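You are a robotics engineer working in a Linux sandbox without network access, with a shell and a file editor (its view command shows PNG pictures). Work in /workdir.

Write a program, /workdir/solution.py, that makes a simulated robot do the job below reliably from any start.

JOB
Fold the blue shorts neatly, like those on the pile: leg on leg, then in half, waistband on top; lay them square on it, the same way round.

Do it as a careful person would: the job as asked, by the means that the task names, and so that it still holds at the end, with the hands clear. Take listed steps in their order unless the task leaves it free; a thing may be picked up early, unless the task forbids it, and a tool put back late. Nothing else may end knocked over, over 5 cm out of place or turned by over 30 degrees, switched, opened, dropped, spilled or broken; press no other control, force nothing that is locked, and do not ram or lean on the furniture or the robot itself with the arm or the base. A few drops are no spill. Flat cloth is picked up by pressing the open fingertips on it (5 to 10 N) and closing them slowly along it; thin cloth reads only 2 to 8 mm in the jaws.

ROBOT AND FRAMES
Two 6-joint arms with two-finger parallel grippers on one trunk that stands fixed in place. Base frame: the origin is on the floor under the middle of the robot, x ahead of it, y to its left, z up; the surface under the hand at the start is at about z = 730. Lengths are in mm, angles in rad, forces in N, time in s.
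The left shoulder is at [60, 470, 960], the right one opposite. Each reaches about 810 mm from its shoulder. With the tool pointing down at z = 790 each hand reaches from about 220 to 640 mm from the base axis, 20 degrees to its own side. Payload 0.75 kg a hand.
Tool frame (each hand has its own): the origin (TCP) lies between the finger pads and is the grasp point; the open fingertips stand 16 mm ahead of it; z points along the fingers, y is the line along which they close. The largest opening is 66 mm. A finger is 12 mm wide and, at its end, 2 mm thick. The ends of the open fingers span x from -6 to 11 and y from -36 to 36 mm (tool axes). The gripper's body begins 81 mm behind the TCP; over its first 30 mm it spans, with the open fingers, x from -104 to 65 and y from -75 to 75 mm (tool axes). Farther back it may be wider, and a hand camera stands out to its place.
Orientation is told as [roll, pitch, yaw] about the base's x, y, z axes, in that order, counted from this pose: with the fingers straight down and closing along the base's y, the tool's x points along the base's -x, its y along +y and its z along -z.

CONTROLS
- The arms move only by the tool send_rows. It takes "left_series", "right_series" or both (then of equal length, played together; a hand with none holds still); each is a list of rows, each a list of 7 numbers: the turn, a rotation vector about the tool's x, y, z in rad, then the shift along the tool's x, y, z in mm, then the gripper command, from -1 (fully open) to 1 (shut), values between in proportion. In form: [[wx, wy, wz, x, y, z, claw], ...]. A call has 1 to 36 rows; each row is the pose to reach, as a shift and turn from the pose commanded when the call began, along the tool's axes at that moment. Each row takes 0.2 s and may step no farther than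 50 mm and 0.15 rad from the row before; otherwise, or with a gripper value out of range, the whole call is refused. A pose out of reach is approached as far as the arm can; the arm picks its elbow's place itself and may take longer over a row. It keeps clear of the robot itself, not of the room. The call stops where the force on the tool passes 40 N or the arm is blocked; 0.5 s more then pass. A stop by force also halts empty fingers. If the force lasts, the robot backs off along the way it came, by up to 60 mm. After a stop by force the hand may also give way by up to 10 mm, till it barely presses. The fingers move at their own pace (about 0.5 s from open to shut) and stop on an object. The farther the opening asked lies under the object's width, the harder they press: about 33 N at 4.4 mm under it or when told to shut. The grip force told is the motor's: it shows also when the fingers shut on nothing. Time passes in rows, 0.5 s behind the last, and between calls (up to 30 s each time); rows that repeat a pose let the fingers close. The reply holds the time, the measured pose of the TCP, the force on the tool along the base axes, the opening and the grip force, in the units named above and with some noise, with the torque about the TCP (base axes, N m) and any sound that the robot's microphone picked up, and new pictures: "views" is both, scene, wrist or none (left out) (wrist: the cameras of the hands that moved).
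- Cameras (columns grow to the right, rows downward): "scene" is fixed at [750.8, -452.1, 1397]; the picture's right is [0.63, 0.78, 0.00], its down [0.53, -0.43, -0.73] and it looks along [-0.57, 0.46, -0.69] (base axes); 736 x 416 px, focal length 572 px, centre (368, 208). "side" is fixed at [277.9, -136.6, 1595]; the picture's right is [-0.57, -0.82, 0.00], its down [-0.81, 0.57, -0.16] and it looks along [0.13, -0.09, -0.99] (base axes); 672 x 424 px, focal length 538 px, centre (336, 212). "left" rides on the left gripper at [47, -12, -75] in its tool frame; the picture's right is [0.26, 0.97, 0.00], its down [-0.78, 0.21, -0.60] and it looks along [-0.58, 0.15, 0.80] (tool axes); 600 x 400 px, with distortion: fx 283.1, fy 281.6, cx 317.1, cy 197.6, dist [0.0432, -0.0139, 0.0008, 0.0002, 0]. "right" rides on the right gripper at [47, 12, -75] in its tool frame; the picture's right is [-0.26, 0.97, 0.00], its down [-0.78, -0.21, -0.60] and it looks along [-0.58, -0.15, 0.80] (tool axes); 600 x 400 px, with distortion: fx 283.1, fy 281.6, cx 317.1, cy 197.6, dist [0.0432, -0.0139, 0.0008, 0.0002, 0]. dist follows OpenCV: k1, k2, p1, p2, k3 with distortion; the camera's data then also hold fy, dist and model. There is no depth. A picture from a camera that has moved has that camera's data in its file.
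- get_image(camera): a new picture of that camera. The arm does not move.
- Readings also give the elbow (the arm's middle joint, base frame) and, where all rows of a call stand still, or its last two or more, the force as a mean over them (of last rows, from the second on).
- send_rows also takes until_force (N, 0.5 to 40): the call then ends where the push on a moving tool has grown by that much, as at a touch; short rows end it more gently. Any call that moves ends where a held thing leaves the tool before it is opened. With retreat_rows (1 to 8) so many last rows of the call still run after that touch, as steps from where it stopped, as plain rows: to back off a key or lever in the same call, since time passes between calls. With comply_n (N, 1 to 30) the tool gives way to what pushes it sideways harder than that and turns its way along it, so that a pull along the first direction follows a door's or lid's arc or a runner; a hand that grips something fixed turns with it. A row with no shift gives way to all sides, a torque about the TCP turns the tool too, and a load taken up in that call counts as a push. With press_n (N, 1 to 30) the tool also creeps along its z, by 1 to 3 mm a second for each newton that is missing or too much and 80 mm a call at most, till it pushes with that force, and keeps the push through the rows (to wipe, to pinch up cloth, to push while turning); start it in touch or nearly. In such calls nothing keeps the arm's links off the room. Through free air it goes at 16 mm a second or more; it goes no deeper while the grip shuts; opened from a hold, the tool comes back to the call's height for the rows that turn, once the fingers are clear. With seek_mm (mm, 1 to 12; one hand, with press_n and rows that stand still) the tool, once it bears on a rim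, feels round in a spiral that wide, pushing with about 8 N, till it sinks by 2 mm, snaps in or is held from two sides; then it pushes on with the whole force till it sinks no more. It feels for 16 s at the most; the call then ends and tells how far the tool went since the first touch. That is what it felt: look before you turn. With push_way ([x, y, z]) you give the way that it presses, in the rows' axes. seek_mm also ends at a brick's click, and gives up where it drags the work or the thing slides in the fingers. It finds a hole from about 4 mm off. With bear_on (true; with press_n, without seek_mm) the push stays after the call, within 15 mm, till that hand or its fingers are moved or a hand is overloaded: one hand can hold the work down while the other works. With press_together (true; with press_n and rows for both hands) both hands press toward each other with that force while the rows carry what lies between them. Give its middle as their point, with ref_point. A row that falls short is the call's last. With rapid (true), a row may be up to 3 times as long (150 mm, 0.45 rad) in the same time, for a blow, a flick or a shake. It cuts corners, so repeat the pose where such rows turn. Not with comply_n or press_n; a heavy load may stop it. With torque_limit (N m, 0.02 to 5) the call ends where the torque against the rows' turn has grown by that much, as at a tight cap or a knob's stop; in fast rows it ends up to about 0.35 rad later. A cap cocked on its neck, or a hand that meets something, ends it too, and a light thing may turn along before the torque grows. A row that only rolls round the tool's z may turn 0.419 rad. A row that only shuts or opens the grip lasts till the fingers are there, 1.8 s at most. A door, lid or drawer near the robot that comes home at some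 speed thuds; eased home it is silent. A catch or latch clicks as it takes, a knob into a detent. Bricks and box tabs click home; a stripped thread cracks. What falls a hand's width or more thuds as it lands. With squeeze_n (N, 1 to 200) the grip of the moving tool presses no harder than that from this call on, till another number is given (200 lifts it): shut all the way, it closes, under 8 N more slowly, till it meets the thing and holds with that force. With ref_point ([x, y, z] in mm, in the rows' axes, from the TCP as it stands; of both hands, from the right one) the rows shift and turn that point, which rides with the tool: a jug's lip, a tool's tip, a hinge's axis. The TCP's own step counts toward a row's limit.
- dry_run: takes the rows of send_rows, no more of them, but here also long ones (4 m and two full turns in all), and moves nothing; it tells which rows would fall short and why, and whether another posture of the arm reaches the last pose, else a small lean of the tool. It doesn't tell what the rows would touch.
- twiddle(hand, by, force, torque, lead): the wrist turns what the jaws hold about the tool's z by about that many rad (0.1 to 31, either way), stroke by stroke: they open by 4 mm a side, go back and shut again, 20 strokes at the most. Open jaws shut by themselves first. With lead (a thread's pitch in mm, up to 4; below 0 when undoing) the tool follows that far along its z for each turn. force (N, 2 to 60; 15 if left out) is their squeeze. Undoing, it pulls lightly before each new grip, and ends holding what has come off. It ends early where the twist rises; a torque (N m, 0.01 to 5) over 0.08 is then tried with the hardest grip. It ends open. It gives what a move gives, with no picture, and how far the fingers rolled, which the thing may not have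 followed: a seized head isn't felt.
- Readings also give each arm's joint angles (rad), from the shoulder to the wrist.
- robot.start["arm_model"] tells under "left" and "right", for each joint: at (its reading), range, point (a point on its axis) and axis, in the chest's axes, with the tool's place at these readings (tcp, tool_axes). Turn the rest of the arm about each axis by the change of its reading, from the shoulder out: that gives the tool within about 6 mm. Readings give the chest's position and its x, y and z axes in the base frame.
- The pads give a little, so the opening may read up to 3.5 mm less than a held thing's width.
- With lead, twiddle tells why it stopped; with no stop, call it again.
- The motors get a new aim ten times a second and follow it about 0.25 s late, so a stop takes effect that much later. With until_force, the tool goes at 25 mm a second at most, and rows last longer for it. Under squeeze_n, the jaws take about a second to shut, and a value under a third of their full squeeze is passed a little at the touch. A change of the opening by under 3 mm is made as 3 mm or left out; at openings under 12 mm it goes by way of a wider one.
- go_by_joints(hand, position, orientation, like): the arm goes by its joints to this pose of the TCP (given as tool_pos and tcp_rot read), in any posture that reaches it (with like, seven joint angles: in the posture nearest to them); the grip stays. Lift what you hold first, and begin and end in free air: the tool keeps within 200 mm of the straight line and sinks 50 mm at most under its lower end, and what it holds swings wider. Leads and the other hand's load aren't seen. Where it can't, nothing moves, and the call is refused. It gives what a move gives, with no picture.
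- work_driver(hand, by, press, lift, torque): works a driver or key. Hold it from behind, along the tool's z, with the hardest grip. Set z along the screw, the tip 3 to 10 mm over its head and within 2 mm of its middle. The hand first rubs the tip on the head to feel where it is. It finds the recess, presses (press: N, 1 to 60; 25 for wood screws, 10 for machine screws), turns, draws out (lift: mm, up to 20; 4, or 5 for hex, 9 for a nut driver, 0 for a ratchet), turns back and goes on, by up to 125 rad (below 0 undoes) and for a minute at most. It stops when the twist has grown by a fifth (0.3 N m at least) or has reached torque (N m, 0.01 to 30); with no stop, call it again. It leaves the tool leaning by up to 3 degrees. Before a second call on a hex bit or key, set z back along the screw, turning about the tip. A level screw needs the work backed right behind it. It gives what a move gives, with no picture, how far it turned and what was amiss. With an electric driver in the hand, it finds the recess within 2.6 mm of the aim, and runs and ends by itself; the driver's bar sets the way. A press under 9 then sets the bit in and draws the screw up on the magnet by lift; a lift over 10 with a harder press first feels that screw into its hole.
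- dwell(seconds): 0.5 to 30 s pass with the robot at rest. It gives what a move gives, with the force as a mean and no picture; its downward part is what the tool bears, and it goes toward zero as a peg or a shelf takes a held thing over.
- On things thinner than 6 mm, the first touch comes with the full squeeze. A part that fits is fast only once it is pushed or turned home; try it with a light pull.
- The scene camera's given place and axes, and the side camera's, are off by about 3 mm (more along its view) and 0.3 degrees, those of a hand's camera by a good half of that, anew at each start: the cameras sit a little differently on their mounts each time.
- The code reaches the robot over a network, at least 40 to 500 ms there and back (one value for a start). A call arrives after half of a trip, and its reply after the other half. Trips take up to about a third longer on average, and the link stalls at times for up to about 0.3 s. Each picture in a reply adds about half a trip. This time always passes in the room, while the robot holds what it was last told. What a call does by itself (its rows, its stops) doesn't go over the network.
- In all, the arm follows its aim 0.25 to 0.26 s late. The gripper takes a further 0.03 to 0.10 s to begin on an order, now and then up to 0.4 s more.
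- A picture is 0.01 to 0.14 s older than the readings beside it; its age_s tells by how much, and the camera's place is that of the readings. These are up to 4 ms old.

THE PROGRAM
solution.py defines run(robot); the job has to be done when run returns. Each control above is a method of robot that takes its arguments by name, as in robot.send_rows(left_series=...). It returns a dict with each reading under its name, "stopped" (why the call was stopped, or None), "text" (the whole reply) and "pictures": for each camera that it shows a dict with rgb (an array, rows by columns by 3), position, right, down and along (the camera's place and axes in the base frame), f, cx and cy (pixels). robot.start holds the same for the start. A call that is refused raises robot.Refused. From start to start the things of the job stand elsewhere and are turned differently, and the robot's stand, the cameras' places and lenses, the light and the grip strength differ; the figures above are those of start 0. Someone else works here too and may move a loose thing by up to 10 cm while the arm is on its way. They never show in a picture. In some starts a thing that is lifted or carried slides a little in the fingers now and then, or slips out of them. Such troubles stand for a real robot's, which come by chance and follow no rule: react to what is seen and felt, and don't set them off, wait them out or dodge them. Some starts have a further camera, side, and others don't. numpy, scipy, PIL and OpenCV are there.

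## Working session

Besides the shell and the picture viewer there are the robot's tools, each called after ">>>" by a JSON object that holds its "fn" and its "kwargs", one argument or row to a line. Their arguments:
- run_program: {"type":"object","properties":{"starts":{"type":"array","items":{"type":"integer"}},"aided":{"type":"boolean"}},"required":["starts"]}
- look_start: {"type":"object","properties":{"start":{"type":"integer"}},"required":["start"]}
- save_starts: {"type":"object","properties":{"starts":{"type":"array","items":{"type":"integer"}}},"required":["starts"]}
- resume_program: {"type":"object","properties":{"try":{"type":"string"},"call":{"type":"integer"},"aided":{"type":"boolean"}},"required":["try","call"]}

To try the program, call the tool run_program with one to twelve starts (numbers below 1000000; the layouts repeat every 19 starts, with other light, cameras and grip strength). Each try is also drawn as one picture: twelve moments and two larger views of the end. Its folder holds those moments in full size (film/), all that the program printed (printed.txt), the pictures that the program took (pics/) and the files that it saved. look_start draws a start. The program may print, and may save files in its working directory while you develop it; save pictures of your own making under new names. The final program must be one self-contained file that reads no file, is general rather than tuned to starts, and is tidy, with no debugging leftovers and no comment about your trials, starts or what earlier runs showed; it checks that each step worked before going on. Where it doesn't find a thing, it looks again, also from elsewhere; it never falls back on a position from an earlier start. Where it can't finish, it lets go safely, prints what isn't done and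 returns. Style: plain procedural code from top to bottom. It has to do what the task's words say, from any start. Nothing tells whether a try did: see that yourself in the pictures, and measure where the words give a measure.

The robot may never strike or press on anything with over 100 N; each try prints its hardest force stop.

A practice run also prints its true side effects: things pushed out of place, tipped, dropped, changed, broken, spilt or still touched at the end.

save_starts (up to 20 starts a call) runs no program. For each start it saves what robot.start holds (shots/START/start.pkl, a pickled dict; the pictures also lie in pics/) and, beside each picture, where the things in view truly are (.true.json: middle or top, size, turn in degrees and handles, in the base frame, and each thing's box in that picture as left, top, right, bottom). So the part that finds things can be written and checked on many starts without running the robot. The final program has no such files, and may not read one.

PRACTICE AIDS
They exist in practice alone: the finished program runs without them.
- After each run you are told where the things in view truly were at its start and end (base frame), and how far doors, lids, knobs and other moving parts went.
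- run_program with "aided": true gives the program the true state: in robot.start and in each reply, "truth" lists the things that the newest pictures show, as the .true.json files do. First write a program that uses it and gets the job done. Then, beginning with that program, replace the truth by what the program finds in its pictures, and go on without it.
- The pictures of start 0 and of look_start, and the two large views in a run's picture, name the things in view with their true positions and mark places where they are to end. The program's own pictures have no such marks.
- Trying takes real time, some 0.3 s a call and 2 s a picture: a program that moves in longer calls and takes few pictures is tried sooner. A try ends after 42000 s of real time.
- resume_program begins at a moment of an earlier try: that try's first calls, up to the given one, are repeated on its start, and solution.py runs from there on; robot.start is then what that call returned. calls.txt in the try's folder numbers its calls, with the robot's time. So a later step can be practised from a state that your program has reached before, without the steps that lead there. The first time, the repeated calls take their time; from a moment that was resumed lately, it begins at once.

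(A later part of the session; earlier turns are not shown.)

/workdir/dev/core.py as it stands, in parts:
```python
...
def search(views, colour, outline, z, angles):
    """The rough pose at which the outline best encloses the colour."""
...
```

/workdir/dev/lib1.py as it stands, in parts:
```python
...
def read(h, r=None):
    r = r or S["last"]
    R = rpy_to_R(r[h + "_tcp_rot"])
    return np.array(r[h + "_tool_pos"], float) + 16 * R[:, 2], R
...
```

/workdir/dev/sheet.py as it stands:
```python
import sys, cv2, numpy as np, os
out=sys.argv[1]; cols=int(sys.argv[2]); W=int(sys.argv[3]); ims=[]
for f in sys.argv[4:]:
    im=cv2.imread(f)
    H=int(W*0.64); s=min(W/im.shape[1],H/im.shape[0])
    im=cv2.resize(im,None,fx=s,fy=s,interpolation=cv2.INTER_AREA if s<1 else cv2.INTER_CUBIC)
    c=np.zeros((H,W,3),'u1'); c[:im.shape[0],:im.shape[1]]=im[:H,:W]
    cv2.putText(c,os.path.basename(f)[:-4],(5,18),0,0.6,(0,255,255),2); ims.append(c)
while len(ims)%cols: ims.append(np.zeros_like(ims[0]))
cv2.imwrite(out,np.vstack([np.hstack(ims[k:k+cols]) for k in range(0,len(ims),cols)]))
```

View /workdir/runs/023_start14/film.png

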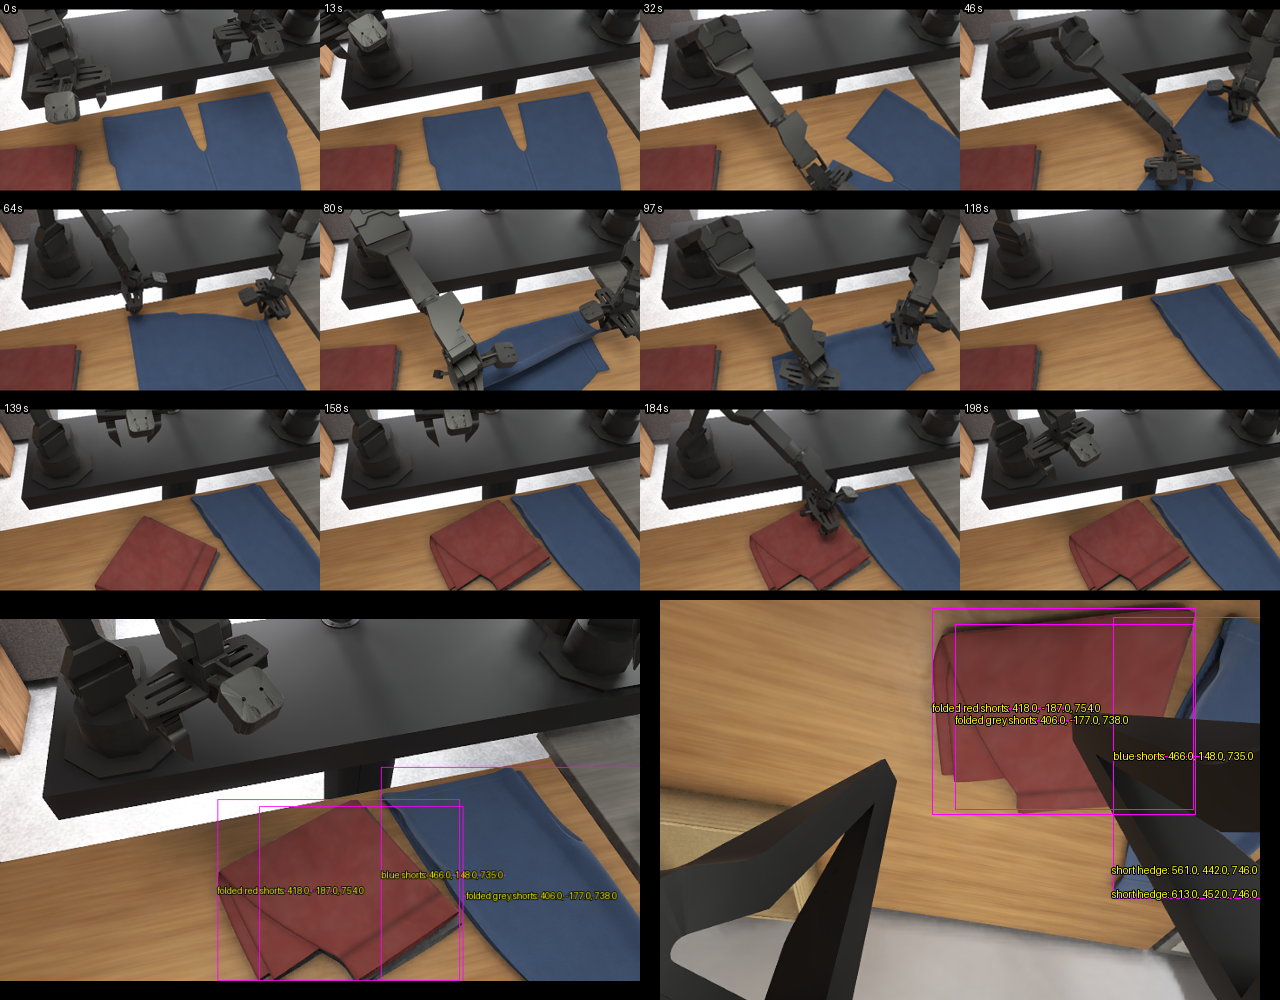

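```bash
cd /workdir && for k in 14 4; do echo "=== $k"; sed -n '/KEEP back/,$p' runs/023_start$k/log.txt | grep -v "T blue\|T folded grey" | cut -c1-200 | head -50; done
```

```text
=== 14
KEEP back after call 46
[47] shoot<look<locate<fetch_pile t=117.3 real=1261 | r [ 324 -655 1082] d=[2 1 2] tilt=2 roll=0.0 Fz=-4.3 w=63.8/0
locate (array([ 335.4, -439.3,   -7.5]), np.float64(0.0))
[50] hover<fetch_pile t=122.8 real=1280 | r [ 517 -544  796] d=[ 2 -2 11] tilt=2 roll=-1.7 Fz=2.4 w=63.8/0
hover mismatch 0.0
[51] settle<fetch_pile t=124.9 real=1286 | r [ 516 -542  785] d=[1 1 0] tilt=0 roll=-0.0 Fz=3.0 w=63.8/0
[52] touch<fetch_pile t=127.0 real=1295 | r [ 517 -542  761] d=[ 3  0 -7] tilt=0 roll=-0.4 Fz=14.0 w=63.8/1
      T folded red  [451.0, -621.0, 753.0] -8.0
[53] fetch_pile t=132.2 real=1328 | r [ 453 -104  760] d=[ 9 -5 -8] tilt=1 roll=0.8 Fz=8.4 w=65.9/0
      T folded red  [489.0, -225.0, 753.0] 46.0
[54] release<fetch_pile t=134.2 real=1341 | r [ 439 -103  814] d=[ -5  -4 -26] tilt=4 roll=3.9 Fz=-4.3 w=65.9/0
      T folded red  [486.0, -225.0, 754.0] 49.0
[55] shoot<look<locate<fetch_pile t=138.1 real=1354 | r [ 287 -225 1069] d=[ -3   6 -11] tilt=3 roll=-1.0 Fz=-1.0 w=65.9/0
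locate (array([ 273.4, -216.5,   48. ]), np.float64(0.0))
fetched [ 273.4 -216.5   48. ] goal [242.  -63.4  10.1] 153.41874760602215
[58] hover<fetch_pile t=144.8 real=1379 | r [ 391 -198  787] d=[0 5 2] tilt=1 roll=0.9 Fz=3.1 w=65.9/0
hover mismatch 0.0
[59] settle<fetch_pile t=146.9 real=1385 | r [ 392 -202  787] d=[1 1 2] tilt=0 roll=0.1 Fz=2.9 w=65.9/0
[60] touch<fetch_pile t=149.1 real=1394 | r [ 393 -202  760] d=[ 2  1 -8] tilt=0 roll=0.1 Fz=8.3 w=65.9/0
      T folded red  [486.0, -225.0, 753.0] 49.0
[61] fetch_pile t=151.8 real=1408 | r [ 349 -122  760] d=[ 5 -5 -8] tilt=1 roll=-0.1 Fz=7.1 w=65.7/0
      T folded red  [420.0, -185.0, 753.0] 20.0
[62] release<fetch_pile t=153.8 real=1418 | r [ 338 -124  820] d=[ -5  -7 -20] tilt=3 roll=2.3 Fz=-3.1 w=65.9/0
      T folded red  [420.0, -185.0, 754.0] 20.0
[63] shoot<look<locate<fetch_pile t=157.8 real=1431 | r [ 283 -229 1069] d=[ -7   5 -11] tilt=2 roll=-1.4 Fz=-3.7 w=65.9/0
locate (array([233.5, -77.6,  20. ]), np.float64(0.0))
fetched [233.5 -77.6  20. ] goal [242.  -63.4  10.1] 42.923547291182985
[66] hover<fetch_pile t=163.7 real=1450 | r [ 364 -115  789] d=[ 0 -1  4] tilt=0 roll=0.4 Fz=2.4 w=65.9/0
hover mismatch 0.0
[67] touch<fetch_pile t=166.1 real=1457 | r [ 365 -115  759] d=[ 1 -1 -9] tilt=0 roll=0.0 Fz=14.4 w=65.9/0
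      T folded red  [420.0, -185.0, 753.0] 20.0
[68] fetch_pile t=168.0 real=1467 | r [ 364 -114  760] d=[ 0 -1 -8] tilt=0 roll=-0.0 Fz=11.7 w=65.9/0
      T folded red  [419.0, -185.0, 753.0] 20.0
[69] release<fetch_pile t=170.0 real=1478 | r [ 357 -122  818] d=[ -7  -9 -22] tilt=3 roll=2.5 Fz=-3.8 w=65.9/0
      T folded red  [419.0, -186.0, 754.0] 20.0
[70] shoot<look<locate<fetch_pile t=173.9 real=1489 | r [ 283 -234 1070] d=[ -7   2 -10] tilt=2 roll=-1.3 Fz=-3.7 w=65.9/0
locate (array([232.8, -78.8,  20.2]), np.float64(0.0))
fetched [232.8 -78.8  20.2] goal [242.  -63.4  10.1] 42.82194968766364
[73] hover<fetch_pile t=180.0 real=1505 | r [ 364 -118  789] d=[ 1 -3  4] tilt=0 roll=0.4 Fz=3.2 w=65.9/0
hover mismatch 0.0
[74] touch<fetch_pile t=182.3 real=1511 | r [ 365 -117  760] d=[ 3 -3 -8] tilt=0 roll=0.0 Fz=15.3 w=65.9/0
      T folded red  [419.0, -186.0, 753.0] 20.0
[75] fetch_pile t=184.4 real=1524 | r [ 364 -116  760] d=[ 1 -3 -8] tilt=0 roll=0.1 Fz=6.4 w=65.9/0
[76] release<fetch_pile t=186.3 real=1533 | r [ 359 -122  822] d=[ -5  -9 -18] tilt=3 roll=2.5 Fz=-3.6 w=65.9/0
      T folded red  [418.0, -187.0, 754.0] 21.0
[77] shoot<look<locate<fetch_pile t=190.3 real=1542 | r [ 284 -237 1069] d=[ -6  -1 -11] tilt=2 roll=-1.2 Fz=-3.6 w=65.9/0
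locate (array([231.9, -80.2,  20.3]), np.float64(0.0))
fetched [231.9 -80.2  20.3] goal [242.  -63.4  10.1] 41.96206086523156
FAILED the pile couldn't be brought near
[80] release t=193.9 real=1553 | l [ 376  370 1099] d=[-4  0 -6] tilt=5 roll=1.3 Fz=-4.5 w=50.5/0 | r [ 282 -241 1164] d=[-8 -5 -1] tilt=0 roll=0.1 Fz=-5.4 w=50.2/0
=== 4
KEEP back after call 48
[49] shoot<look<locate<fetch_pile t=116.1 real=1264 | r [ 281 -523 1085] d=[-9 -2  5] tilt=3 roll=0.6 Fz=-4.8 w=63.8/0
locate (array([ 227.5, -327.9,    2.4]), np.float64(0.0))
[52] hover<fetch_pile t=121.4 real=1283 | r [ 392 -401  799] d=[ 0 -1 14] tilt=1 roll=0.2 Fz=3.4 w=63.8/0
hover mismatch 0.0
[53] settle<fetch_pile t=123.5 real=1288 | r [ 392 -399  789] d=[0 1 4] tilt=0 roll=0.0 Fz=2.5 w=63.8/0
[54] touch<fetch_pile t=125.5 real=1295 | r [ 392 -398  762] d=[ 0  2 -6] tilt=0 roll=0.0 Fz=2.7 w=63.8/0
[55] touch<fetch_pile t=127.1 real=1302 | r [ 392 -398  760] d=[ 0  2 -8] tilt=0 roll=-0.1 Fz=12.2 w=64.2/1
      T folded red  [373.0, -480.0, 753.0] 2.0
[56] fetch_pile t=131.3 real=1348 | r [ 417 -102  760] d=[ 2 -5 -8] tilt=1 roll=-0.6 Fz=7.8 w=64.2/0
      T folded red  [387.0, -196.0, 753.0] -4.0
[57] release<fetch_pile t=133.2 real=1364 | r [ 410 -103  819] d=[ -5  -6 -21] tilt=3 roll=1.4 Fz=-4.4 w=63.8/0
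      T folded red  [387.0, -196.0, 754.0] -4.0
[58] shoot<look<locate<fetch_pile t=137.2 real=1377 | r [ 289 -223 1073] d=[-1  3 -7] tilt=1 roll=-1.4 Fz=-3.8 w=63.8/0
locate (array([261.7, -24.1,  -4.5]), np.float64(0.0))
fetched [261.7 -24.1  -4.5] goal [242.  -56.2  10. ] 49.555804096569204
[61] hover<fetch_pile t=142.6 real=1395 | r [ 435 -115  789] d=[-2  1  4] tilt=1 roll=-0.6 Fz=3.0 w=63.8/0
hover mismatch 0.0
[62] touch<fetch_pile t=144.9 real=1403 | r [ 436 -115  760] d=[-1  2 -8] tilt=1 roll=-0.8 Fz=9.5 w=64.2/1
      T folded red  [387.0, -196.0, 753.0] -4.0
[63] fetch_pile t=146.7 real=1424 | r [ 437 -101  760] d=[ 2 -8 -8] tilt=1 roll=-0.6 Fz=6.5 w=64.2/0
      T folded red  [388.0, -192.0, 753.0] -4.0
[64] release<fetch_pile t=148.8 real=1444 | r [ 429 -100  819] d=[ -6  -6 -21] tilt=2 roll=1.5 Fz=-3.3 w=63.8/0
      T folded red  [388.0, -192.0, 754.0] -4.0
[65] shoot<look<locate<fetch_pile t=152.7 real=1458 | r [ 288 -223 1074] d=[-2  3 -6] tilt=2 roll=-1.6 Fz=-3.2 w=63.8/0
locate (array([262.5, -20.6,  -4.5]), np.float64(0.0))
fetched [262.5 -20.6  -4.5] goal [242.  -56.2  10. ] 46.10088145748481
[68] hover<fetch_pile t=157.8 real=1470 | r [ 434 -113  788] d=[-4  0  3] tilt=1 roll=-0.4 Fz=1.9 w=63.8/0
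hover mismatch 0.0
[69] settle<fetch_pile t=159.9 real=1475 | r [ 439 -113  788] d=[1 0 3] tilt=0 roll=-0.2 Fz=2.0 w=63.8/0
[70] touch<fetch_pile t=161.9 real=1487 | r [ 440 -112  760] d=[ 2  1 -8] tilt=0 roll=-0.3 Fz=11.1 w=64.2/1
      T folded red  [388.0, -192.0, 753.0] -4.0
[71] fetch_pile t=163.8 real=1512 | r [ 439 -102  760] d=[ 4 -8 -8] tilt=0 roll=0.1 Fz=7.1 w=64.2/1
[72] release<fetch_pile t=165.7 real=1528 | r [ 430 -101  818] d=[ -5  -8 -22] tilt=2 roll=1.9 Fz=-4.5 w=63.8/0
      T folded red  [388.0, -192.0, 754.0] -4.0
[73] shoot<look<locate<fetch_pile t=169.5 real=1537 | r [ 291 -226 1073] d=[ 1  1 -7] tilt=2 roll=-1.2 Fz=-4.0 w=63.8/0
locate (array([260.9, -22.8,  -4. ]), np.float64(0.0))
fetched [260.9 -22.8  -4. ] goal [242.  -56.2  10. ] 45.60038926354118
[76] hover<fetch_pile t=174.6 real=1549 | r [ 436 -113  790] d=[1 0 5] tilt=0 roll=-0.1 Fz=3.0 w=63.8/0
hover mismatch 0.0
[77] touch<fetch_pile t=176.8 real=1560 | r [ 437 -113  760] d=[ 1  0 -8] tilt=1 roll=-0.3 Fz=8.6 w=64.2/2
      T folded red  [388.0, -192.0, 753.0] -4.0
[78] fetch_pile t=178.7 real=1585 | r [ 436 -101  759] d=[ 2 -7 -9] tilt=0 roll=-0.0 Fz=7.6 w=64.2/1
      T folded red  [389.0, -190.0, 753.0] -4.0
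[79] release<fetch_pile t=180.6 real=1604 | r [ 429 -100  818] d=[ -4  -6 -21] tilt=3 roll=2.0 Fz=-4.9 w=63.8/0
      T folded red  [389.0, -190.0, 754.0] -4.0
[80] shoot<look<locate<fetch_pile t=184.4 real=1613 | r [ 290 -224 1075] d=[ 0  2 -5] tilt=1 roll=-1.0 Fz=-2.9 w=63.8/0
locate (array([263.7, -17.7,  -4.5]), np.float64(0.0))
fetched [263.7 -17.7  -4.5] goal [242.  -56.2  10. ] 42.80872744344131
FAILED the pile couldn't be brought near
```

```bash
cd /workdir && for k in 0 15 8; do echo "=== $k"; sed -n '/KEEP fetched/,$p' runs/023_start$k/log.txt | grep -v "T folded" | cut -c1-250 | head -24; done; ls runs/023_start0/pics | tail -50 | tr '\n' ' '; echo; ls runs/023_start15/pics | tail -22 | tr '\n' ' '; echo;  ls runs/023_start8/pics | tail -40 | tr '\n' ' '
```

```text
=== 0
KEEP fetched after call 64
[65] hover<pinch<lift_fold_line<lay t=151.2 real=1400 | l [437 279 758] d=[-2  3  0] tilt=4 roll=-3.8 Fz=2.5 w=54.7/0 | r [436  29 761] d=[-3  1  3] tilt=34 roll=5.2 Fz=3.2 w=56.2/0
offsets {'right': array([-11.5,   4.8]), 'left': array([-11.6, -17.4])}
[66] settle<pinch<lift_fold_line<la t=153.5 real=1430 | l [441 259 757] d=[ 2  1 -1] tilt=4 roll=-4.1 Fz=2.3 w=54.7/0 | r [437  34 757] d=[-1  2 -1] tilt=34 roll=4.0 Fz=3.4 w=56.2/0
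[67] settle<pinch<lift_fold_line<la t=155.3 real=1435 | r [436  32 760] d=[-2  0  2] tilt=34 roll=4.1 Fz=2.4 w=56.2/0
[68] settle<pinch<lift_fold_line<la t=157.2 real=1440 | r [439  30 759] d=[ 0 -2  1] tilt=34 roll=4.2 Fz=3.4 w=56.2/0
[69] touch<pinch<lift_fold_line<lay t=159.3 real=1471 | l [441 259 734] d=[ 2  0 -5] tilt=4 roll=-4.1 Fz=12.5 w=55.1/1 | r [442  35 734] d=[4 3 5] tilt=35 roll=4.6 Fz=9.2 w=56.2/0
      T blue shorts [[224, -19, 748], [225, -23, 732], [695, 95, 734], [702, 100, 751]] neck [696 287 740] top 760.0
[70] shut<pinch<lift_fold_line<lay_ t=161.9 real=1534 | l [447 235 736] d=[ 8  2 -4] tilt=5 roll=-4.6 Fz=11.5 w=10.1/32 | r [452  57 735] d=[14  0  6] tilt=35 roll=5.1 Fz=11.6 w=6.8/16
      T blue shorts [[240, -17, 748], [239, -20, 733], [695, 95, 734], [701, 100, 751]] neck [695 288 739] top 769.0
tips {'left': array([219.3, -59. ]), 'right': array([ 224.6, -237.2])}
[71] lift_fold_line<lay_on_pile t=164.3 real=1585 | l [438 237 847] d=[ -9   1 -23] tilt=2 roll=0.8 Fz=-5.8 w=4.3/32 | r [453  49 836] d=[  1  -8 -34] tilt=18 roll=14.2 Fz=-4.5 w=6.5/16
      T blue shorts [[303, -29, 736], [295, -26, 732], [658, 109, 734], [663, 114, 749]] neck [645 302 738] top 874.0
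bare [np.float32(0.76517427), np.float32(0.0)]
[73] lift_fold_line<lay_on_pile t=166.9 real=1627 | l [450 230 748] d=[ 3 -5  4] tilt=1 roll=-0.5 Fz=4.1 w=4.3/33 | r [460  54 747] d=[ 8 -3  3] tilt=21 roll=16.2 Fz=3.5 w=6.5/15
      T blue shorts [[305, -32, 741], [296, -26, 732], [658, 109, 734], [664, 115, 748]] neck [643 302 739] top 785.0
[74] release<lift_fold_line<lay_on_ t=169.3 real=1668 | l [438 281 811] d=[ -9   0 -18] tilt=2 roll=0.8 Fz=-2.9 w=49.7/0 | r [456   3 802] d=[  4  -9 -27] tilt=18 roll=14.1 Fz=-3.6 w=50.4/0
      T blue shorts [[307, -33, 741], [297, -28, 732], [657, 109, 734], [663, 114, 749]] neck [652 300 738] top 783.0
[75] shoot<look<locate<lift_fold_li t=171.9 real=1682 | l [ 376  368 1001] d=[ -4  -2 -19] tilt=4 roll=1.5 Fz=-2.9 w=65.9/0 | r [ 393  -84 1006] d=[ 13  -4 -14] tilt=9 roll=-0.7 Fz=-4.3 w=65.9/0
      T blue shorts [[307, -33, 741], [297, -28, 732], [657, 109, 734], [663, 113, 749]] neck [652 300 738] top 783.0
locate (array([266.3, 289.7,   3.5]), np.float64(0.097))
[78] hover<pinch<lift_fold_line<lay t=176.6 real=1702 | l [480 285 756] d=[ 2  1 -2] tilt=4 roll=-3.7 Fz=3.3 w=59.8/0 | r [497  35 762] d=[ 4 -2  4] tilt=40 roll=12.6 Fz=3.8 w=59.0/0
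      T blue shorts [[307, -33, 741], [297, -28, 732], [657, 109, 734], [663, 113, 749]] neck [652 300 738] top 778.0
offsets {'right': array([-7.9, 18.1]), 'left': array([ 33. , -11.3])}
=== 15
KEEP fetched after call 68
[69] hover<pinch<lift_fold_line<lay t=151.7 real=1399 | l [437 283 760] d=[-6  2  2] tilt=5 roll=-4.6 Fz=2.6 w=46.0/0 | r [454  17 756] d=[ 6 -7 -2] tilt=35 roll=5.4 Fz=4.1 w=46.0/0
offsets {'right': array([-4.7,  3. ]), 'left': array([-21.2, -13. ])}
[70] settle<pinch<lift_fold_line<la t=153.9 real=1405 | l [445 269 761] d=[2 1 3] tilt=6 roll=-5.5 Fz=3.1 w=46.0/0 | r [450  26 757] d=[ 2 -1 -1] tilt=35 roll=5.0 Fz=2.7 w=46.0/0
[71] touch<pinch<lift_fold_line<lay t=155.8 real=1437 | l [444 268 730] d=[ 0 -1 -9] tilt=6 roll=-5.7 Fz=2.7 w=46.0/0 | r [452  31 737] d=[5 4 8] tilt=36 roll=5.5 Fz=6.0 w=45.6/0
      T blue shorts [[241, -31, 742], [241, -25, 732], [700, 107, 732], [712, 103, 745]] neck [696 294 743] top 757.0
[72] touch<pinch<lift_fold_line<lay t=157.2 real=1470 | l [444 268 729] d=[  0  -1 -10] tilt=6 roll=-5.7 Fz=10.5 w=46.2/1
      T blue shorts [[241, -31, 742], [241, -25, 732], [700, 107, 732], [712, 103, 745]] neck [696 294 744] top 757.0
[73] shut<pinch<lift_fold_line<lay_ t=159.5 real=1533 | l [448 248 730] d=[ 4  0 -9] tilt=6 roll=-6.0 Fz=10.8 w=7.6/30 | r [458  51 738] d=[11  2  9] tilt=36 roll=6.2 Fz=8.9 w=8.2/25
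      T blue shorts [[254, -29, 741], [252, -23, 732], [700, 107, 732], [711, 102, 745]] neck [698 294 743] top 759.0
tips {'left': array([215.2, -47.3]), 'right': array([ 221.8, -244.8])}
[74] lift_fold_line<lay_on_pile t=161.8 real=1593 | l [446 250 853] d=[ -2   2 -17] tilt=1 roll=1.0 Fz=-5.6 w=5.8/24 | r [454  50 841] d=[ -4  -1 -29] tilt=17 roll=13.6 Fz=-4.8 w=8.0/25
      T blue shorts [[319, -32, 737], [314, -25, 732], [662, 118, 733], [670, 113, 746]] neck [652 306 740] top 876.0
bare [np.float32(0.03846154), np.float32(0.0)]
[76] lift_fold_line<lay_on_pile t=164.2 real=1637 | l [451 244 749] d=[ 2 -3  5] tilt=1 roll=-0.8 Fz=4.1 w=5.6/23 | r [459  52 752] d=[1 2 8] tilt=19 roll=15.2 Fz=3.4 w=8.0/25
      T blue shorts [[323, -35, 741], [314, -26, 732], [662, 118, 733], [670, 114, 745]] neck [650 306 743] top 785.0
[77] release<lift_fold_line<lay_on_ t=166.6 real=1678 | l [441 295 814] d=[ -6   2 -15] tilt=1 roll=0.6 Fz=-3.8 w=50.4/0 | r [453   4 806] d=[ -6  -1 -23] tilt=17 roll=13.8 Fz=-3.9 w=49.6/0
      T blue shorts [[322, -35, 741], [313, -26, 732], [662, 118, 732], [670, 114, 745]] neck [651 306 742] top 785.0
[78] shoot<look<locate<lift_fold_li t=169.2 real=1694 | l [ 381  373 1012] d=[ 1  3 -8] tilt=5 roll=1.9 Fz=-4.6 w=66.0/0 | r [ 378  -73 1007] d=[ -2   7 -13] tilt=9 roll=0.3 Fz=-2.0 w=65.6/0
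locate (array([180.4, 262.3,   6.1]), np.float64(0.131))
[81] shoot<look<locate<lift_fold_li t=173.1 real=1705 | l [ 334  250 1131] d=[4 0 1] tilt=2 roll=0.3 Fz=-5.5 w=66.0/0 | r [ 326 -237 1129] d=[-4 13 -1] tilt=2 roll=-0.9 Fz=2.9 w=65.6/0
[82] shoot<look<locate<lift_fold_li t=176.5 real=1713 | l [ 448  330 1101] d=[-2  0  1] tilt=6 roll=5.4 Fz=-2.5 w=66.0/0 | r [ 437 -323 1108] d=[-13   7   8] tilt=5 roll=-4.0 Fz=-3.2 w=65.6/0
[83] shoot<look<locate<lift_fold_li t=180.1 real=1722 | l [ 290  564 1098] d=[ 0  4 -2] tilt=8 roll=-2.3 Fz=2.8 w=66.0/0 | r [ 280 -549 1106] d=[-10  11   6] tilt=7 roll=3.9 Fz=2.2 w=65.6/0
locate (array([182.8, 269. ,   4.3]), np.float64(0.13))
=== 8
KEEP fetched after call 66
[67] hover<pinch<lift_fold_line<lay t=139.7 real=1308 | l [430 276 759] d=[-7  1  1] tilt=4 roll=-4.1 Fz=2.2 w=55.9/0 | r [440  21 753] d=[-4 -5 -5] tilt=31 roll=3.0 Fz=2.7 w=57.0/0
offsets {'right': array([-1. ,  3.2]), 'left': array([-12.4,  -7.5])}
[68] settle<pinch<lift_fold_line<la t=141.6 real=1314 | l [436 270 759] d=[0 2 1] tilt=4 roll=-4.2 Fz=1.8 w=55.9/0 | r [440  30 758] d=[-4  0  0] tilt=32 roll=4.2 Fz=2.6 w=57.0/0
[69] settle<pinch<lift_fold_line<la t=143.3 real=1319 | r [444  28 759] d=[ 1 -2  1] tilt=32 roll=4.0 Fz=2.2 w=57.0/0
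[70] touch<pinch<lift_fold_line<lay t=145.2 real=1388 | l [438 269 734] d=[ 1  1 -6] tilt=4 roll=-4.3 Fz=12.5 w=56.4/1 | r [449  32 737] d=[5 3 8] tilt=33 roll=4.2 Fz=7.9 w=55.1/1
      T blue shorts [[228, -18, 749], [239, -33, 732], [703, 104, 734], [706, 103, 748]] neck [699 292 744] top 757.0
[71] shut<pinch<lift_fold_line<lay_ t=147.6 real=1459 | l [446 244 735] d=[ 8  2 -4] tilt=5 roll=-4.7 Fz=10.9 w=7.0/10 | r [457  56 738] d=[14  2  9] tilt=34 roll=5.2 Fz=11.0 w=8.6/16
      T blue shorts [[248, -21, 749], [256, -29, 732], [703, 104, 734], [706, 104, 748]] neck [698 294 743] top 761.0
tips {'left': array([219.3, -49.2]), 'right': array([ 224.7, -237.6])}
[72] lift_fold_line<lay_on_pile t=149.7 real=1508 | l [441 245 851] d=[ -5   0 -19] tilt=2 roll=0.7 Fz=-5.3 w=5.4/5 | r [460  56 840] d=[  4   0 -30] tilt=20 roll=15.3 Fz=-4.6 w=7.3/12
      T blue shorts [[329, -30, 741], [324, -36, 732], [670, 119, 734], [669, 119, 749]] neck [655 309 739] top 878.0
bare [np.float32(0.6923077), np.float32(0.0)]
[74] lift_fold_line<lay_on_pile t=151.7 real=1546 | l [450 243 749] d=[ 4 -2  5] tilt=1 roll=-0.5 Fz=3.6 w=5.4/4 | r [465  59 755] d=[ 9  3 11] tilt=23 roll=17.5 Fz=2.8 w=7.3/12
      T blue shorts [[333, -32, 746], [322, -36, 732], [670, 119, 734], [670, 120, 749]] neck [653 310 740] top 787.0
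[75] release<lift_fold_line<lay_on_ t=153.9 real=1586 | l [438 289 813] d=[ -7   0 -16] tilt=2 roll=0.5 Fz=-3.6 w=50.2/0 | r [461   6 805] d=[  4  -5 -24] tilt=20 roll=15.4 Fz=-2.9 w=50.2/0
      T blue shorts [[334, -34, 746], [323, -38, 732], [670, 119, 734], [670, 120, 749]] neck [657 308 739] top 790.0
[76] shoot<look<locate<lift_fold_li t=156.4 real=1596 | l [ 375  364 1005] d=[ -5  -6 -15] tilt=5 roll=0.5 Fz=-2.5 w=64.0/0 | r [ 386  -76 1007] d=[  6   4 -13] tilt=10 roll=-0.4 Fz=-4.2 w=65.9/0
locate (array([256. , 271.6,  12.6]), np.float64(0.076))
[79] hover<pinch<lift_fold_line<lay t=160.4 real=1613 | l [466 299 757] d=[ 0  0 -1] tilt=4 roll=-4.1 Fz=1.9 w=61.0/0 | r [525  56 760] d=[ 5 -2  2] tilt=50 roll=17.2 Fz=4.0 w=59.1/0
offsets {'right': array([-10.8,   4.2]), 'left': array([ 24. , -18.5])}
[80] settle<pinch<lift_fold_line<la t=162.3 real=1641 | l [470 279 757] d=[-1  2 -1] tilt=4 roll=-3.8 Fz=3.0 w=61.0/0 | r [517  64 759] d=[-1  0  1] tilt=50 roll=17.2 Fz=3.8 w=59.1/0
[81] settle<pinch<lift_fold_line<la t=164.0 real=1666 | l [474 274 762] d=[ 3 -2  4] tilt=4 roll=-4.1 Fz=2.0 w=61.0/0
[82] settle<pinch<lift_fold_line<la t=165.7 real=1691 | l [472 277 758] d=[1 0 0] tilt=4 roll=-3.8 Fz=3.0 w=61.0/0
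104_scene.json 104_scene.png 105_side.json 105_side.png 106_left.json 106_left.png 106_right.json 106_right.png 108_left.json 108_left.png 108_right.json 108_right.png 109_scene.json 109_scene.png 110_side.json 110_side.png 111_left.json 111_left.png 111_right.json 111_right.png 118_left.json 118_left.png 118_right.json 118_right.png 119_side.json 119_side.png 122_left.json 122_left.png 122_right.json 122_right.png 124_scene.json 124_scene.png 125_side.json 125_side.png 126_left.json 126_left.png 126_right.json 126_right.png 127_left.json 127_left.png 127_right.json 127_right.png 128_left.json 128_left.png 128_right.json 128_right.png 129_scene.json 129_scene.png 130_side.json 130_side.png 
101_right.json 101_right.png 102_left.json 102_left.png 102_right.json 102_right.png 103_left.json 103_left.png 103_right.json 103_right.png 105_scene.json 105_scene.png 106_side.json 106_side.png 108_left.json 108_left.png 108_right.json 108_right.png 109_scene.json 109_scene.png 110_side.json 110_side.png 
098_right.json 098_right.png 106_left.json 106_left.png 106_right.json 106_right.png 107_side.json 107_side.png 111_left.json 111_left.png 111_right.json 111_right.png 112_scene.json 112_scene.png 113_side.json 113_side.png 114_left.json 114_left.png 114_right.json 114_right.png 115_left.json 115_left.png 115_right.json 115_right.png 116_left.json 116_left.png 116_right.json 116_right.png 118_scene.json 118_scene.png 119_side.json 119_side.png 121_left.json 121_left.png 121_right.json 121_right.png 122_scene.json 122_scene.png 123_side.json 123_side.png 
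```

```bash
cd /workdir && ls runs/023_start0/pics | grep png | tr '\n' ' '; echo; cat runs/023_start0/calls.txt | sed -n 62,80p | cut -c1-150; ls runs/023_start15/pics | grep png | tail -28 | tr '\n' ' '; echo;  ls runs/023_start8/pics | grep png | tail -36 | tr '\n' ' '
```

```text
000_left.png 000_right.png 000_scene.png 000_side.png 001_left.png 001_right.png 002_left.png 002_right.png 004_left.png 004_right.png 005_left.png 005_right.png 007_scene.png 008_side.png 009_left.png 009_right.png 017_left.png 017_right.png 018_scene.png 019_side.png 020_left.png 020_right.png 027_left.png 027_right.png 029_scene.png 030_side.png 031_left.png 031_right.png 036_left.png 036_right.png 036_scene.png 037_side.png 038_left.png 038_right.png 038_scene.png 039_side.png 044_left.png 044_right.png 045_scene.png 046_side.png 047_left.png 047_right.png 054_left.png 054_right.png 055_scene.png 056_side.png 057_right.png 058_scene.png 059_side.png 060_right.png 068_right.png 069_scene.png 070_side.png 071_right.png 077_right.png 079_scene.png 080_side.png 081_left.png 081_right.png 088_left.png 088_right.png 090_side.png 093_left.png 093_right.png 094_scene.png 095_side.png 096_left.png 096_right.png 103_left.png 103_right.png 104_scene.png 105_side.png 106_left.png 106_right.png 108_left.png 108_right.png 109_scene.png 110_side.png 111_left.png 111_right.png 118_left.png 118_right.png 119_side.png 122_left.png 122_right.png 124_scene.png 125_side.png 126_left.png 126_right.png 127_left.png 127_right.png 128_left.png 128_right.png 129_scene.png 130_side.png 
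62 146.5 s send_rows
63 147.0 s get_image
64 147.4 s get_image
65 151.2 s send_rows
66 153.5 s send_rows
67 155.3 s send_rows
68 157.2 s send_rows
69 159.3 s send_rows
70 161.9 s send_rows
71 164.3 s send_rows
72 164.9 s get_image
73 166.9 s send_rows
74 169.3 s send_rows
75 171.9 s send_rows
76 172.6 s get_image
77 173.1 s get_image
78 176.6 s send_rows
79 178.9 s send_rows
80 180.7 s send_rows
074_right.png 075_scene.png 076_side.png 077_right.png 083_right.png 085_scene.png 086_side.png 087_left.png 087_right.png 093_left.png 093_right.png 094_side.png 098_left.png 098_right.png 099_scene.png 100_side.png 101_left.png 101_right.png 102_left.png 102_right.png 103_left.png 103_right.png 105_scene.png 106_side.png 108_left.png 108_right.png 109_scene.png 110_side.png 
072_scene.png 073_side.png 074_right.png 080_right.png 082_scene.png 083_side.png 084_left.png 084_right.png 090_left.png 090_right.png 091_side.png 095_left.png 095_right.png 096_scene.png 097_side.png 098_left.png 098_right.png 106_left.png 106_right.png 107_side.png 111_left.png 111_right.png 112_scene.png 113_side.png 114_left.png 114_right.png 115_left.png 115_right.png 116_left.png 116_right.png 118_scene.png 119_side.png 121_left.png 121_right.png 122_scene.png 123_side.png 
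```

```bash
cd /workdir && python dev/sheet.py pics/s.png 4 480 runs/023_start0/pics/{081_left,081_right,088_left,088_right}.png runs/023_start15/pics/{087_left,087_right,093_left,093_right}.png runs/023_start8/pics/{084_left,084_right,090_left,090_right}.png runs/023_start0/pics/{080_side,090_side}.png runs/023_start15/pics/094_side.png runs/023_start8/pics/091_side.png
```

```text
(no output)
```

View /workdir/pics/s.png

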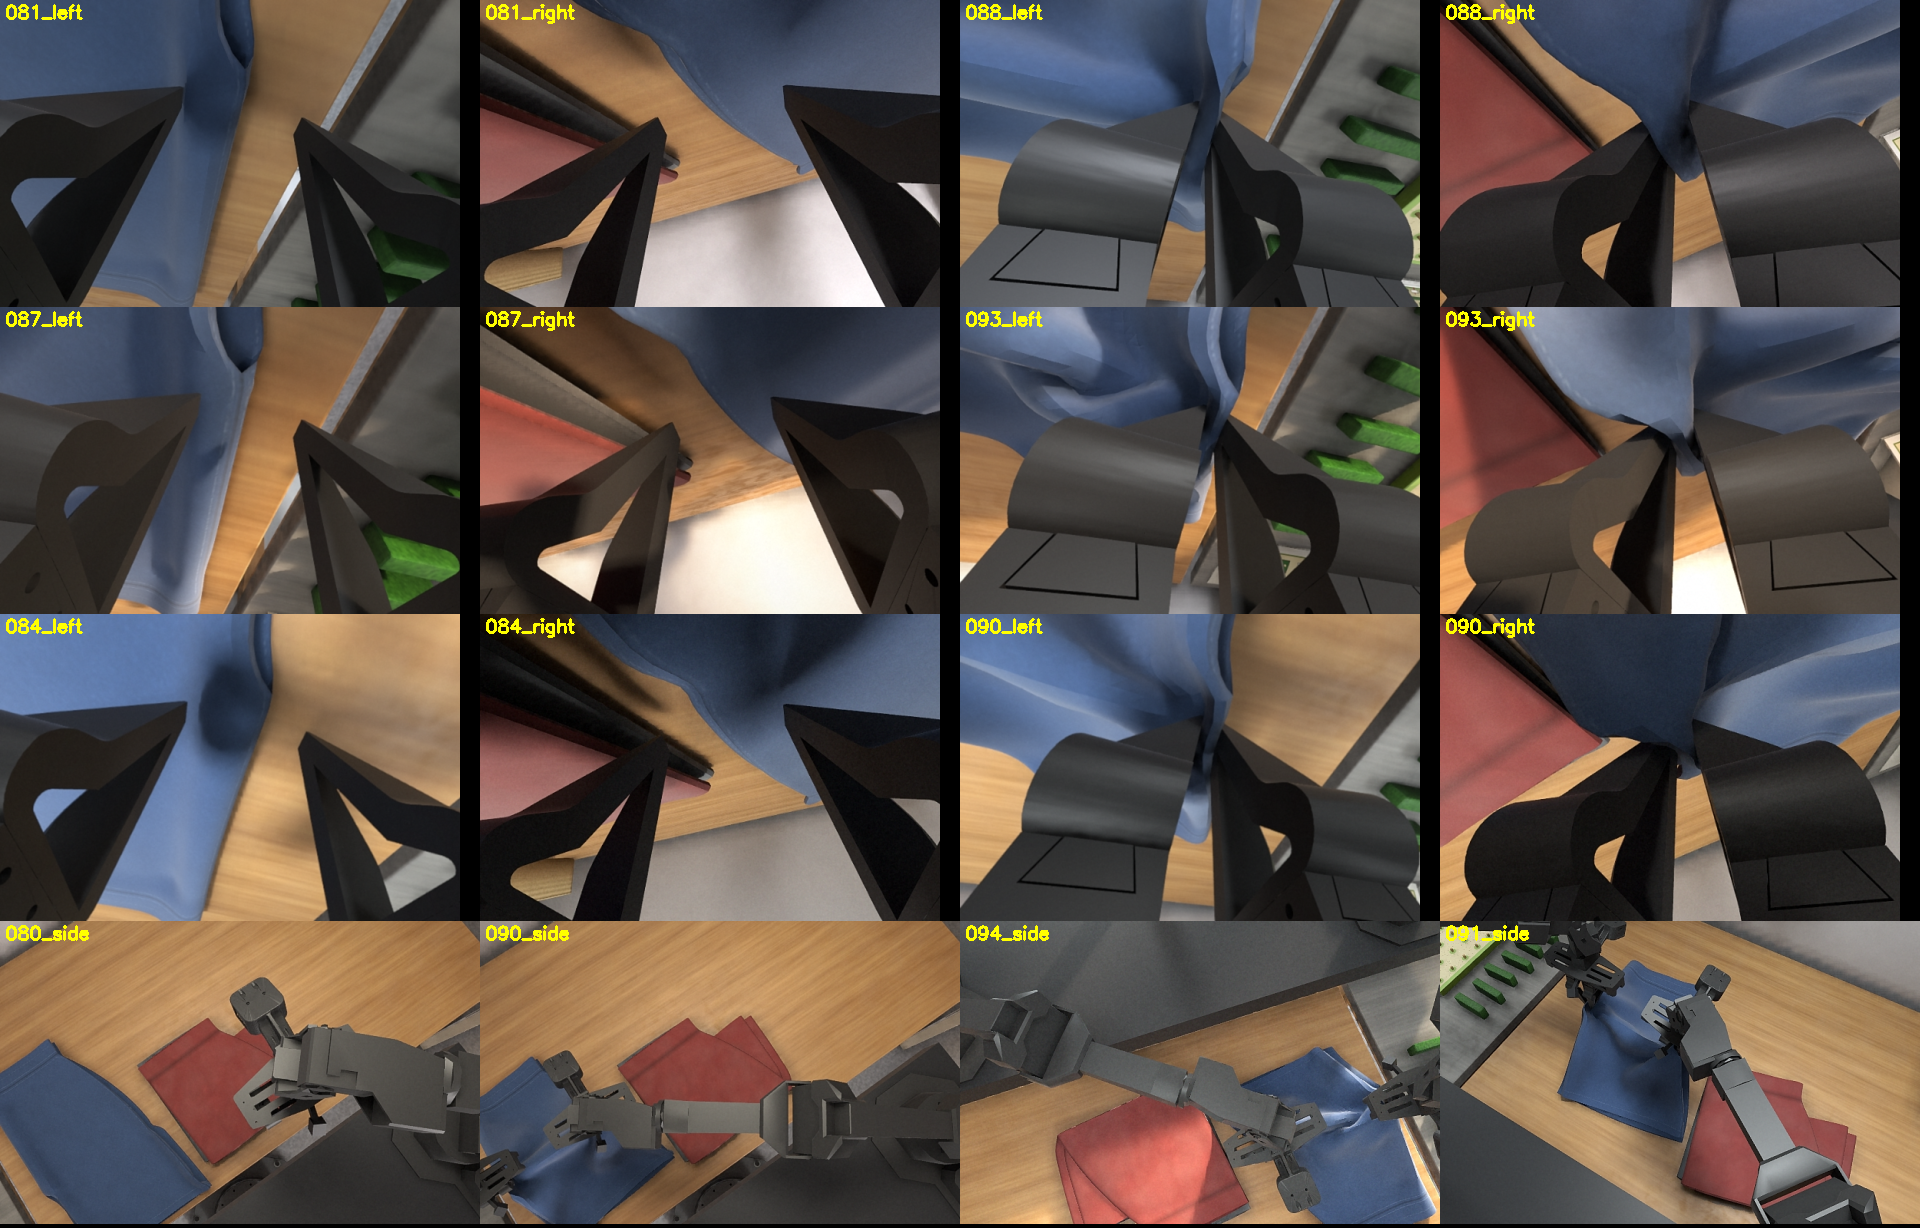

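```bash
cd /workdir && cat dev/replay.py && cat > dev/t_drag.py <<'EOF'
import re, glob, numpy as np
from scipy.optimize import least_squares
def unit(a): return np.array([np.cos(a), np.sin(a)])
def axes(a): return np.array([unit(a), unit(a+np.pi/2)])
data=[]
for run in sorted(glob.glob('runs/023_start*')):
    L=open(run+'/log.txt').read().split('\n'); pile=None; start=None; goal=None
    for i,l in enumerate(L):
        m=re.match(r'locate \(array\(\[(.*?)\]\)',l)
        if m: last=np.array([float(v) for v in m.group(1).split(',')])*[1,1,1/57.3]
        if 'touch<fetch_pile' in l:
            start=np.array(re.search(r'\| r \[(.*?)\]',l).group(1).split(),float); pile=last
        if re.match(r'\[\d+\] fetch_pile',l): end=np.array(re.search(r'\| r \[(.*?)\]',l).group(1).split(),float)
        if l.startswith('fetched'):
            g=np.array(re.search(r'goal \[(.*?)\]',l).group(1).split(),float)*[1,1,1/57.3]
            data.append((run,pile,start[:2],end[:2],last,g))
def sim(pile,spot,place,C,c):
    pose=pile.copy(); p=pose[:2]+spot@axes(pose[2]); step=(place-p)/40
    for i in range(40):
        r=(spot-C)@axes(pose[2]); a=pose[2]+(r[0]*step[1]-r[1]*step[0])/(c*c+r@r); p=p+step
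        pose=np.r_[p-spot@axes(a),a]
    return pose
use=[]
for run,pile,s,e,after,g in data:
    if np.linalg.norm(e-s)<40: continue
    best=[]
    for k in (-33,33):
        a=(s+k*unit(pile[2])-pile[:2])@axes(pile[2]).T; b=(e+k*unit(g[2])-after[:2])@axes(after[2]).T
        best.append((k,a,e+k*unit(g[2]),b))
    print(run[-8:],np.round(np.linalg.norm(e-s)),'turn',np.round((after[2]-pile[2])*57.3,1),[(k,(b-a).round().tolist(),round((sim(pile,a,pl,np.array([128,-150]),115)[2]-pile[2])*57.3,1)) for k,a,pl,b in best])
    use.append((pile,best,after))
def res(x):
    return [min(((sim(p,a,pl,x[:2],x[2])[2]-af[2])*57.3 for k,a,pl,b in best),key=abs) for p,best,af in use]
r=least_squares(res,[128,-150,115],loss='soft_l1'); print(r.x, np.round(r.fun,1))
EOF
python dev/t_drag.py
```

```text
# offline replay of the pictures of a run
import pickle, glob, os, sys, importlib.util, numpy as np, cv2
np.set_printoptions(suppress=True,precision=1,linewidth=200)
def module(path='/workdir/solution.py'):
    sp=importlib.util.spec_from_file_location('s',path); S=importlib.util.module_from_spec(sp); sp.loader.exec_module(S); S.P=lambda *a:None; return S
def replies(run):
    out=[]; f=open(f'/workdir/runs/{run}/replies.pkl','rb')
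    while True:
        try: out.append(pickle.load(f))
        except EOFError: break
    pre=sorted({os.path.basename(p)[:3] for p in glob.glob(f'/workdir/runs/{run}/pics/*.png')})[1:]
    assert len(pre)==len(out),(len(pre),len(out))
    return [(n,stage,p,r) for (n,stage,r),p in zip(out,pre)]
def views(S,run,items):
    out=[]
    for n,stage,p,r in items:
        for c in r['pictures']:
            r['pictures'][c]['rgb']=cv2.imread(f'/workdir/runs/{run}/pics/{p}_{c}.png')[...,::-1].copy(); out.append(S.make_view(c,r))
    return out
def load(S,run,name):
    st,k,n,t,r=pickle.load(open(f'/workdir/runs/{run}/{name}.pkl','rb')); S.state.update(st); S.state['reply']=r; return k
def truth(r):
    t=[t for t in r.get('truth') or [] if t['name']=='blue shorts']
    return np.array(t[0]['own_corners']) if t else None
3_start0 440.0 turn -0.7 [(-33, [-5.0, 29.0], np.float64(4.9)), (33, [-5.0, 36.0], np.float64(41.6))]
_start14 443.0 turn 55.5 [(-33, [17.0, 40.0], np.float64(33.3)), (33, [3.0, -0.0], np.float64(58.8))]
_start14 91.0 turn -28.0 [(-33, [3.0, 4.0], np.float64(-22.0)), (33, [2.0, -8.0], np.float64(-5.3))]
_start15 462.0 turn 4.4 [(-33, [-1.0, 10.0], np.float64(3.8)), (33, [-1.0, 16.0], np.float64(38.3))]
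3_start3 374.0 turn 36.6 [(-33, [7.0, 33.0], np.float64(10.8)), (33, [1.0, 6.0], np.float64(40.4))]
3_start3 61.0 turn -5.4 [(-33, [2.0, 24.0], np.float64(-13.7)), (33, [-2.0, 3.0], np.float64(-1.8))]
3_start4 297.0 turn -6.9 [(-33, [1.0, 3.0], np.float64(-4.9)), (33, [-2.0, 20.0], np.float64(25.5))]
3_start8 318.0 turn 16.7 [(-33, [4.0, 16.0], np.float64(-6.1)), (33, [3.0, 4.0], np.float64(25.5))]
[ 130.56256724 -181.26161788   49.93304115] [ 6.  -0.3 -0.  -3.2 -0.4  1.6 -0.8  4.3]
```

```bash
cd /workdir && for r in runs/02[13]_start*; do echo "== $r"; grep "shut<pinch\|^\[[0-9]*\] lift_fold_line\|^\[[0-9]*\] lead<fold" $r/log.txt | sed -E 's/^(\[[0-9]+\] [a-z_<]{12}).*w=([0-9.]+\/[0-9]+).*w=([0-9.]+\/[0-9]+).*/\1 \2 \3/' | cut -c1-50 | tr '\n' ';'; echo; done
```

```text
== runs/021_start0

== runs/021_start14

== runs/021_start15

== runs/021_start3

== runs/021_start4

== runs/021_start8

== runs/023_start0
[26] shut<pinch<g 7.2/33 2.2/33;[27] lead<fold_le 6.5/33 1.8/33;[29] lead<fold_le 6.5/33 1.8/33;[31] lead<fold_le 6.5/33 1.8/33;[32] lead<fold_le 6.5/33 1.8/33;[70] shut<pinch<l 10.1/32 6.8/16;[71] lift_fold_li 4.3/32 6.5/16;[73] lift_fold_li 4.3/33 6.5/15;[82] shut<pinch<l 7.9/26 3.2/33;[97] shut<pinch<l 7.9/27 6.8/11;[98] lift_fold_li 6.5/21 4.7/32;[100] lift_fold_li 6.1/20 4.7/33;
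== runs/023_start14
[28] shut<pinch<g 8.2/23 8.9/23;[29] lead<fold_le 7.4/23 2.3/24;[31] lead<fold_le 7.4/23 2.3/23;[33] lead<fold_le 7.6/23 2.3/24;[34] lead<fold_le 7.6/23 2.3/22;
== runs/023_start15
[27] shut<pinch<g 7.2/33 6.8/33;[28] lead<fold_le 6.4/32 1.8/33;[30] lead<fold_le 6.6/34 1.8/33;[32] lead<fold_le 6.6/33 1.8/33;[33] lead<fold_le 6.6/33 1.8/33;[73] shut<pinch<l 7.6/30 8.2/25;[74] lift_fold_li 5.8/24 8.0/25;[76] lift_fold_li 5.6/23 8.0/25;
== runs/023_start3
[28] shut<pinch<g 7.8/30 2.4/30;[29] lead<fold_le 6.6/30 2.1/30;[31] lead<fold_le 6.6/30 2.1/30;[33] lead<fold_le 6.6/30 2.1/30;[34] lead<fold_le 6.6/30 2.4/30;
== runs/023_start4
[29] shut<pinch<g 7.2/32 6.1/33;[30] lead<fold_le 6.5/33 2.3/34;[32] lead<fold_le 6.5/34 2.3/33;[34] lead<fold_le 6.5/33 2.3/33;[35] lead<fold_le 6.5/33 2.3/32;
== runs/023_start8
[28] shut<pinch<g 7.0/33 1.9/33;[29] lead<fold_le 6.5/32 1.9/33;[31] lead<fold_le 6.8/33 1.9/33;[33] lead<fold_le 6.8/33 1.9/33;[34] lead<fold_le 6.8/33 1.9/33;[71] shut<pinch<l 7.0/10 8.6/16;[72] lift_fold_li 5.4/5 7.3/12;[74] lift_fold_li 5.4/4 7.3/12;[85] shut<pinch<l 6.5/26 7.0/5;[86] lift_fold_li 6.2/25 3.2/33;[88] lift_fold_li 6.2/25 3.2/33;
```

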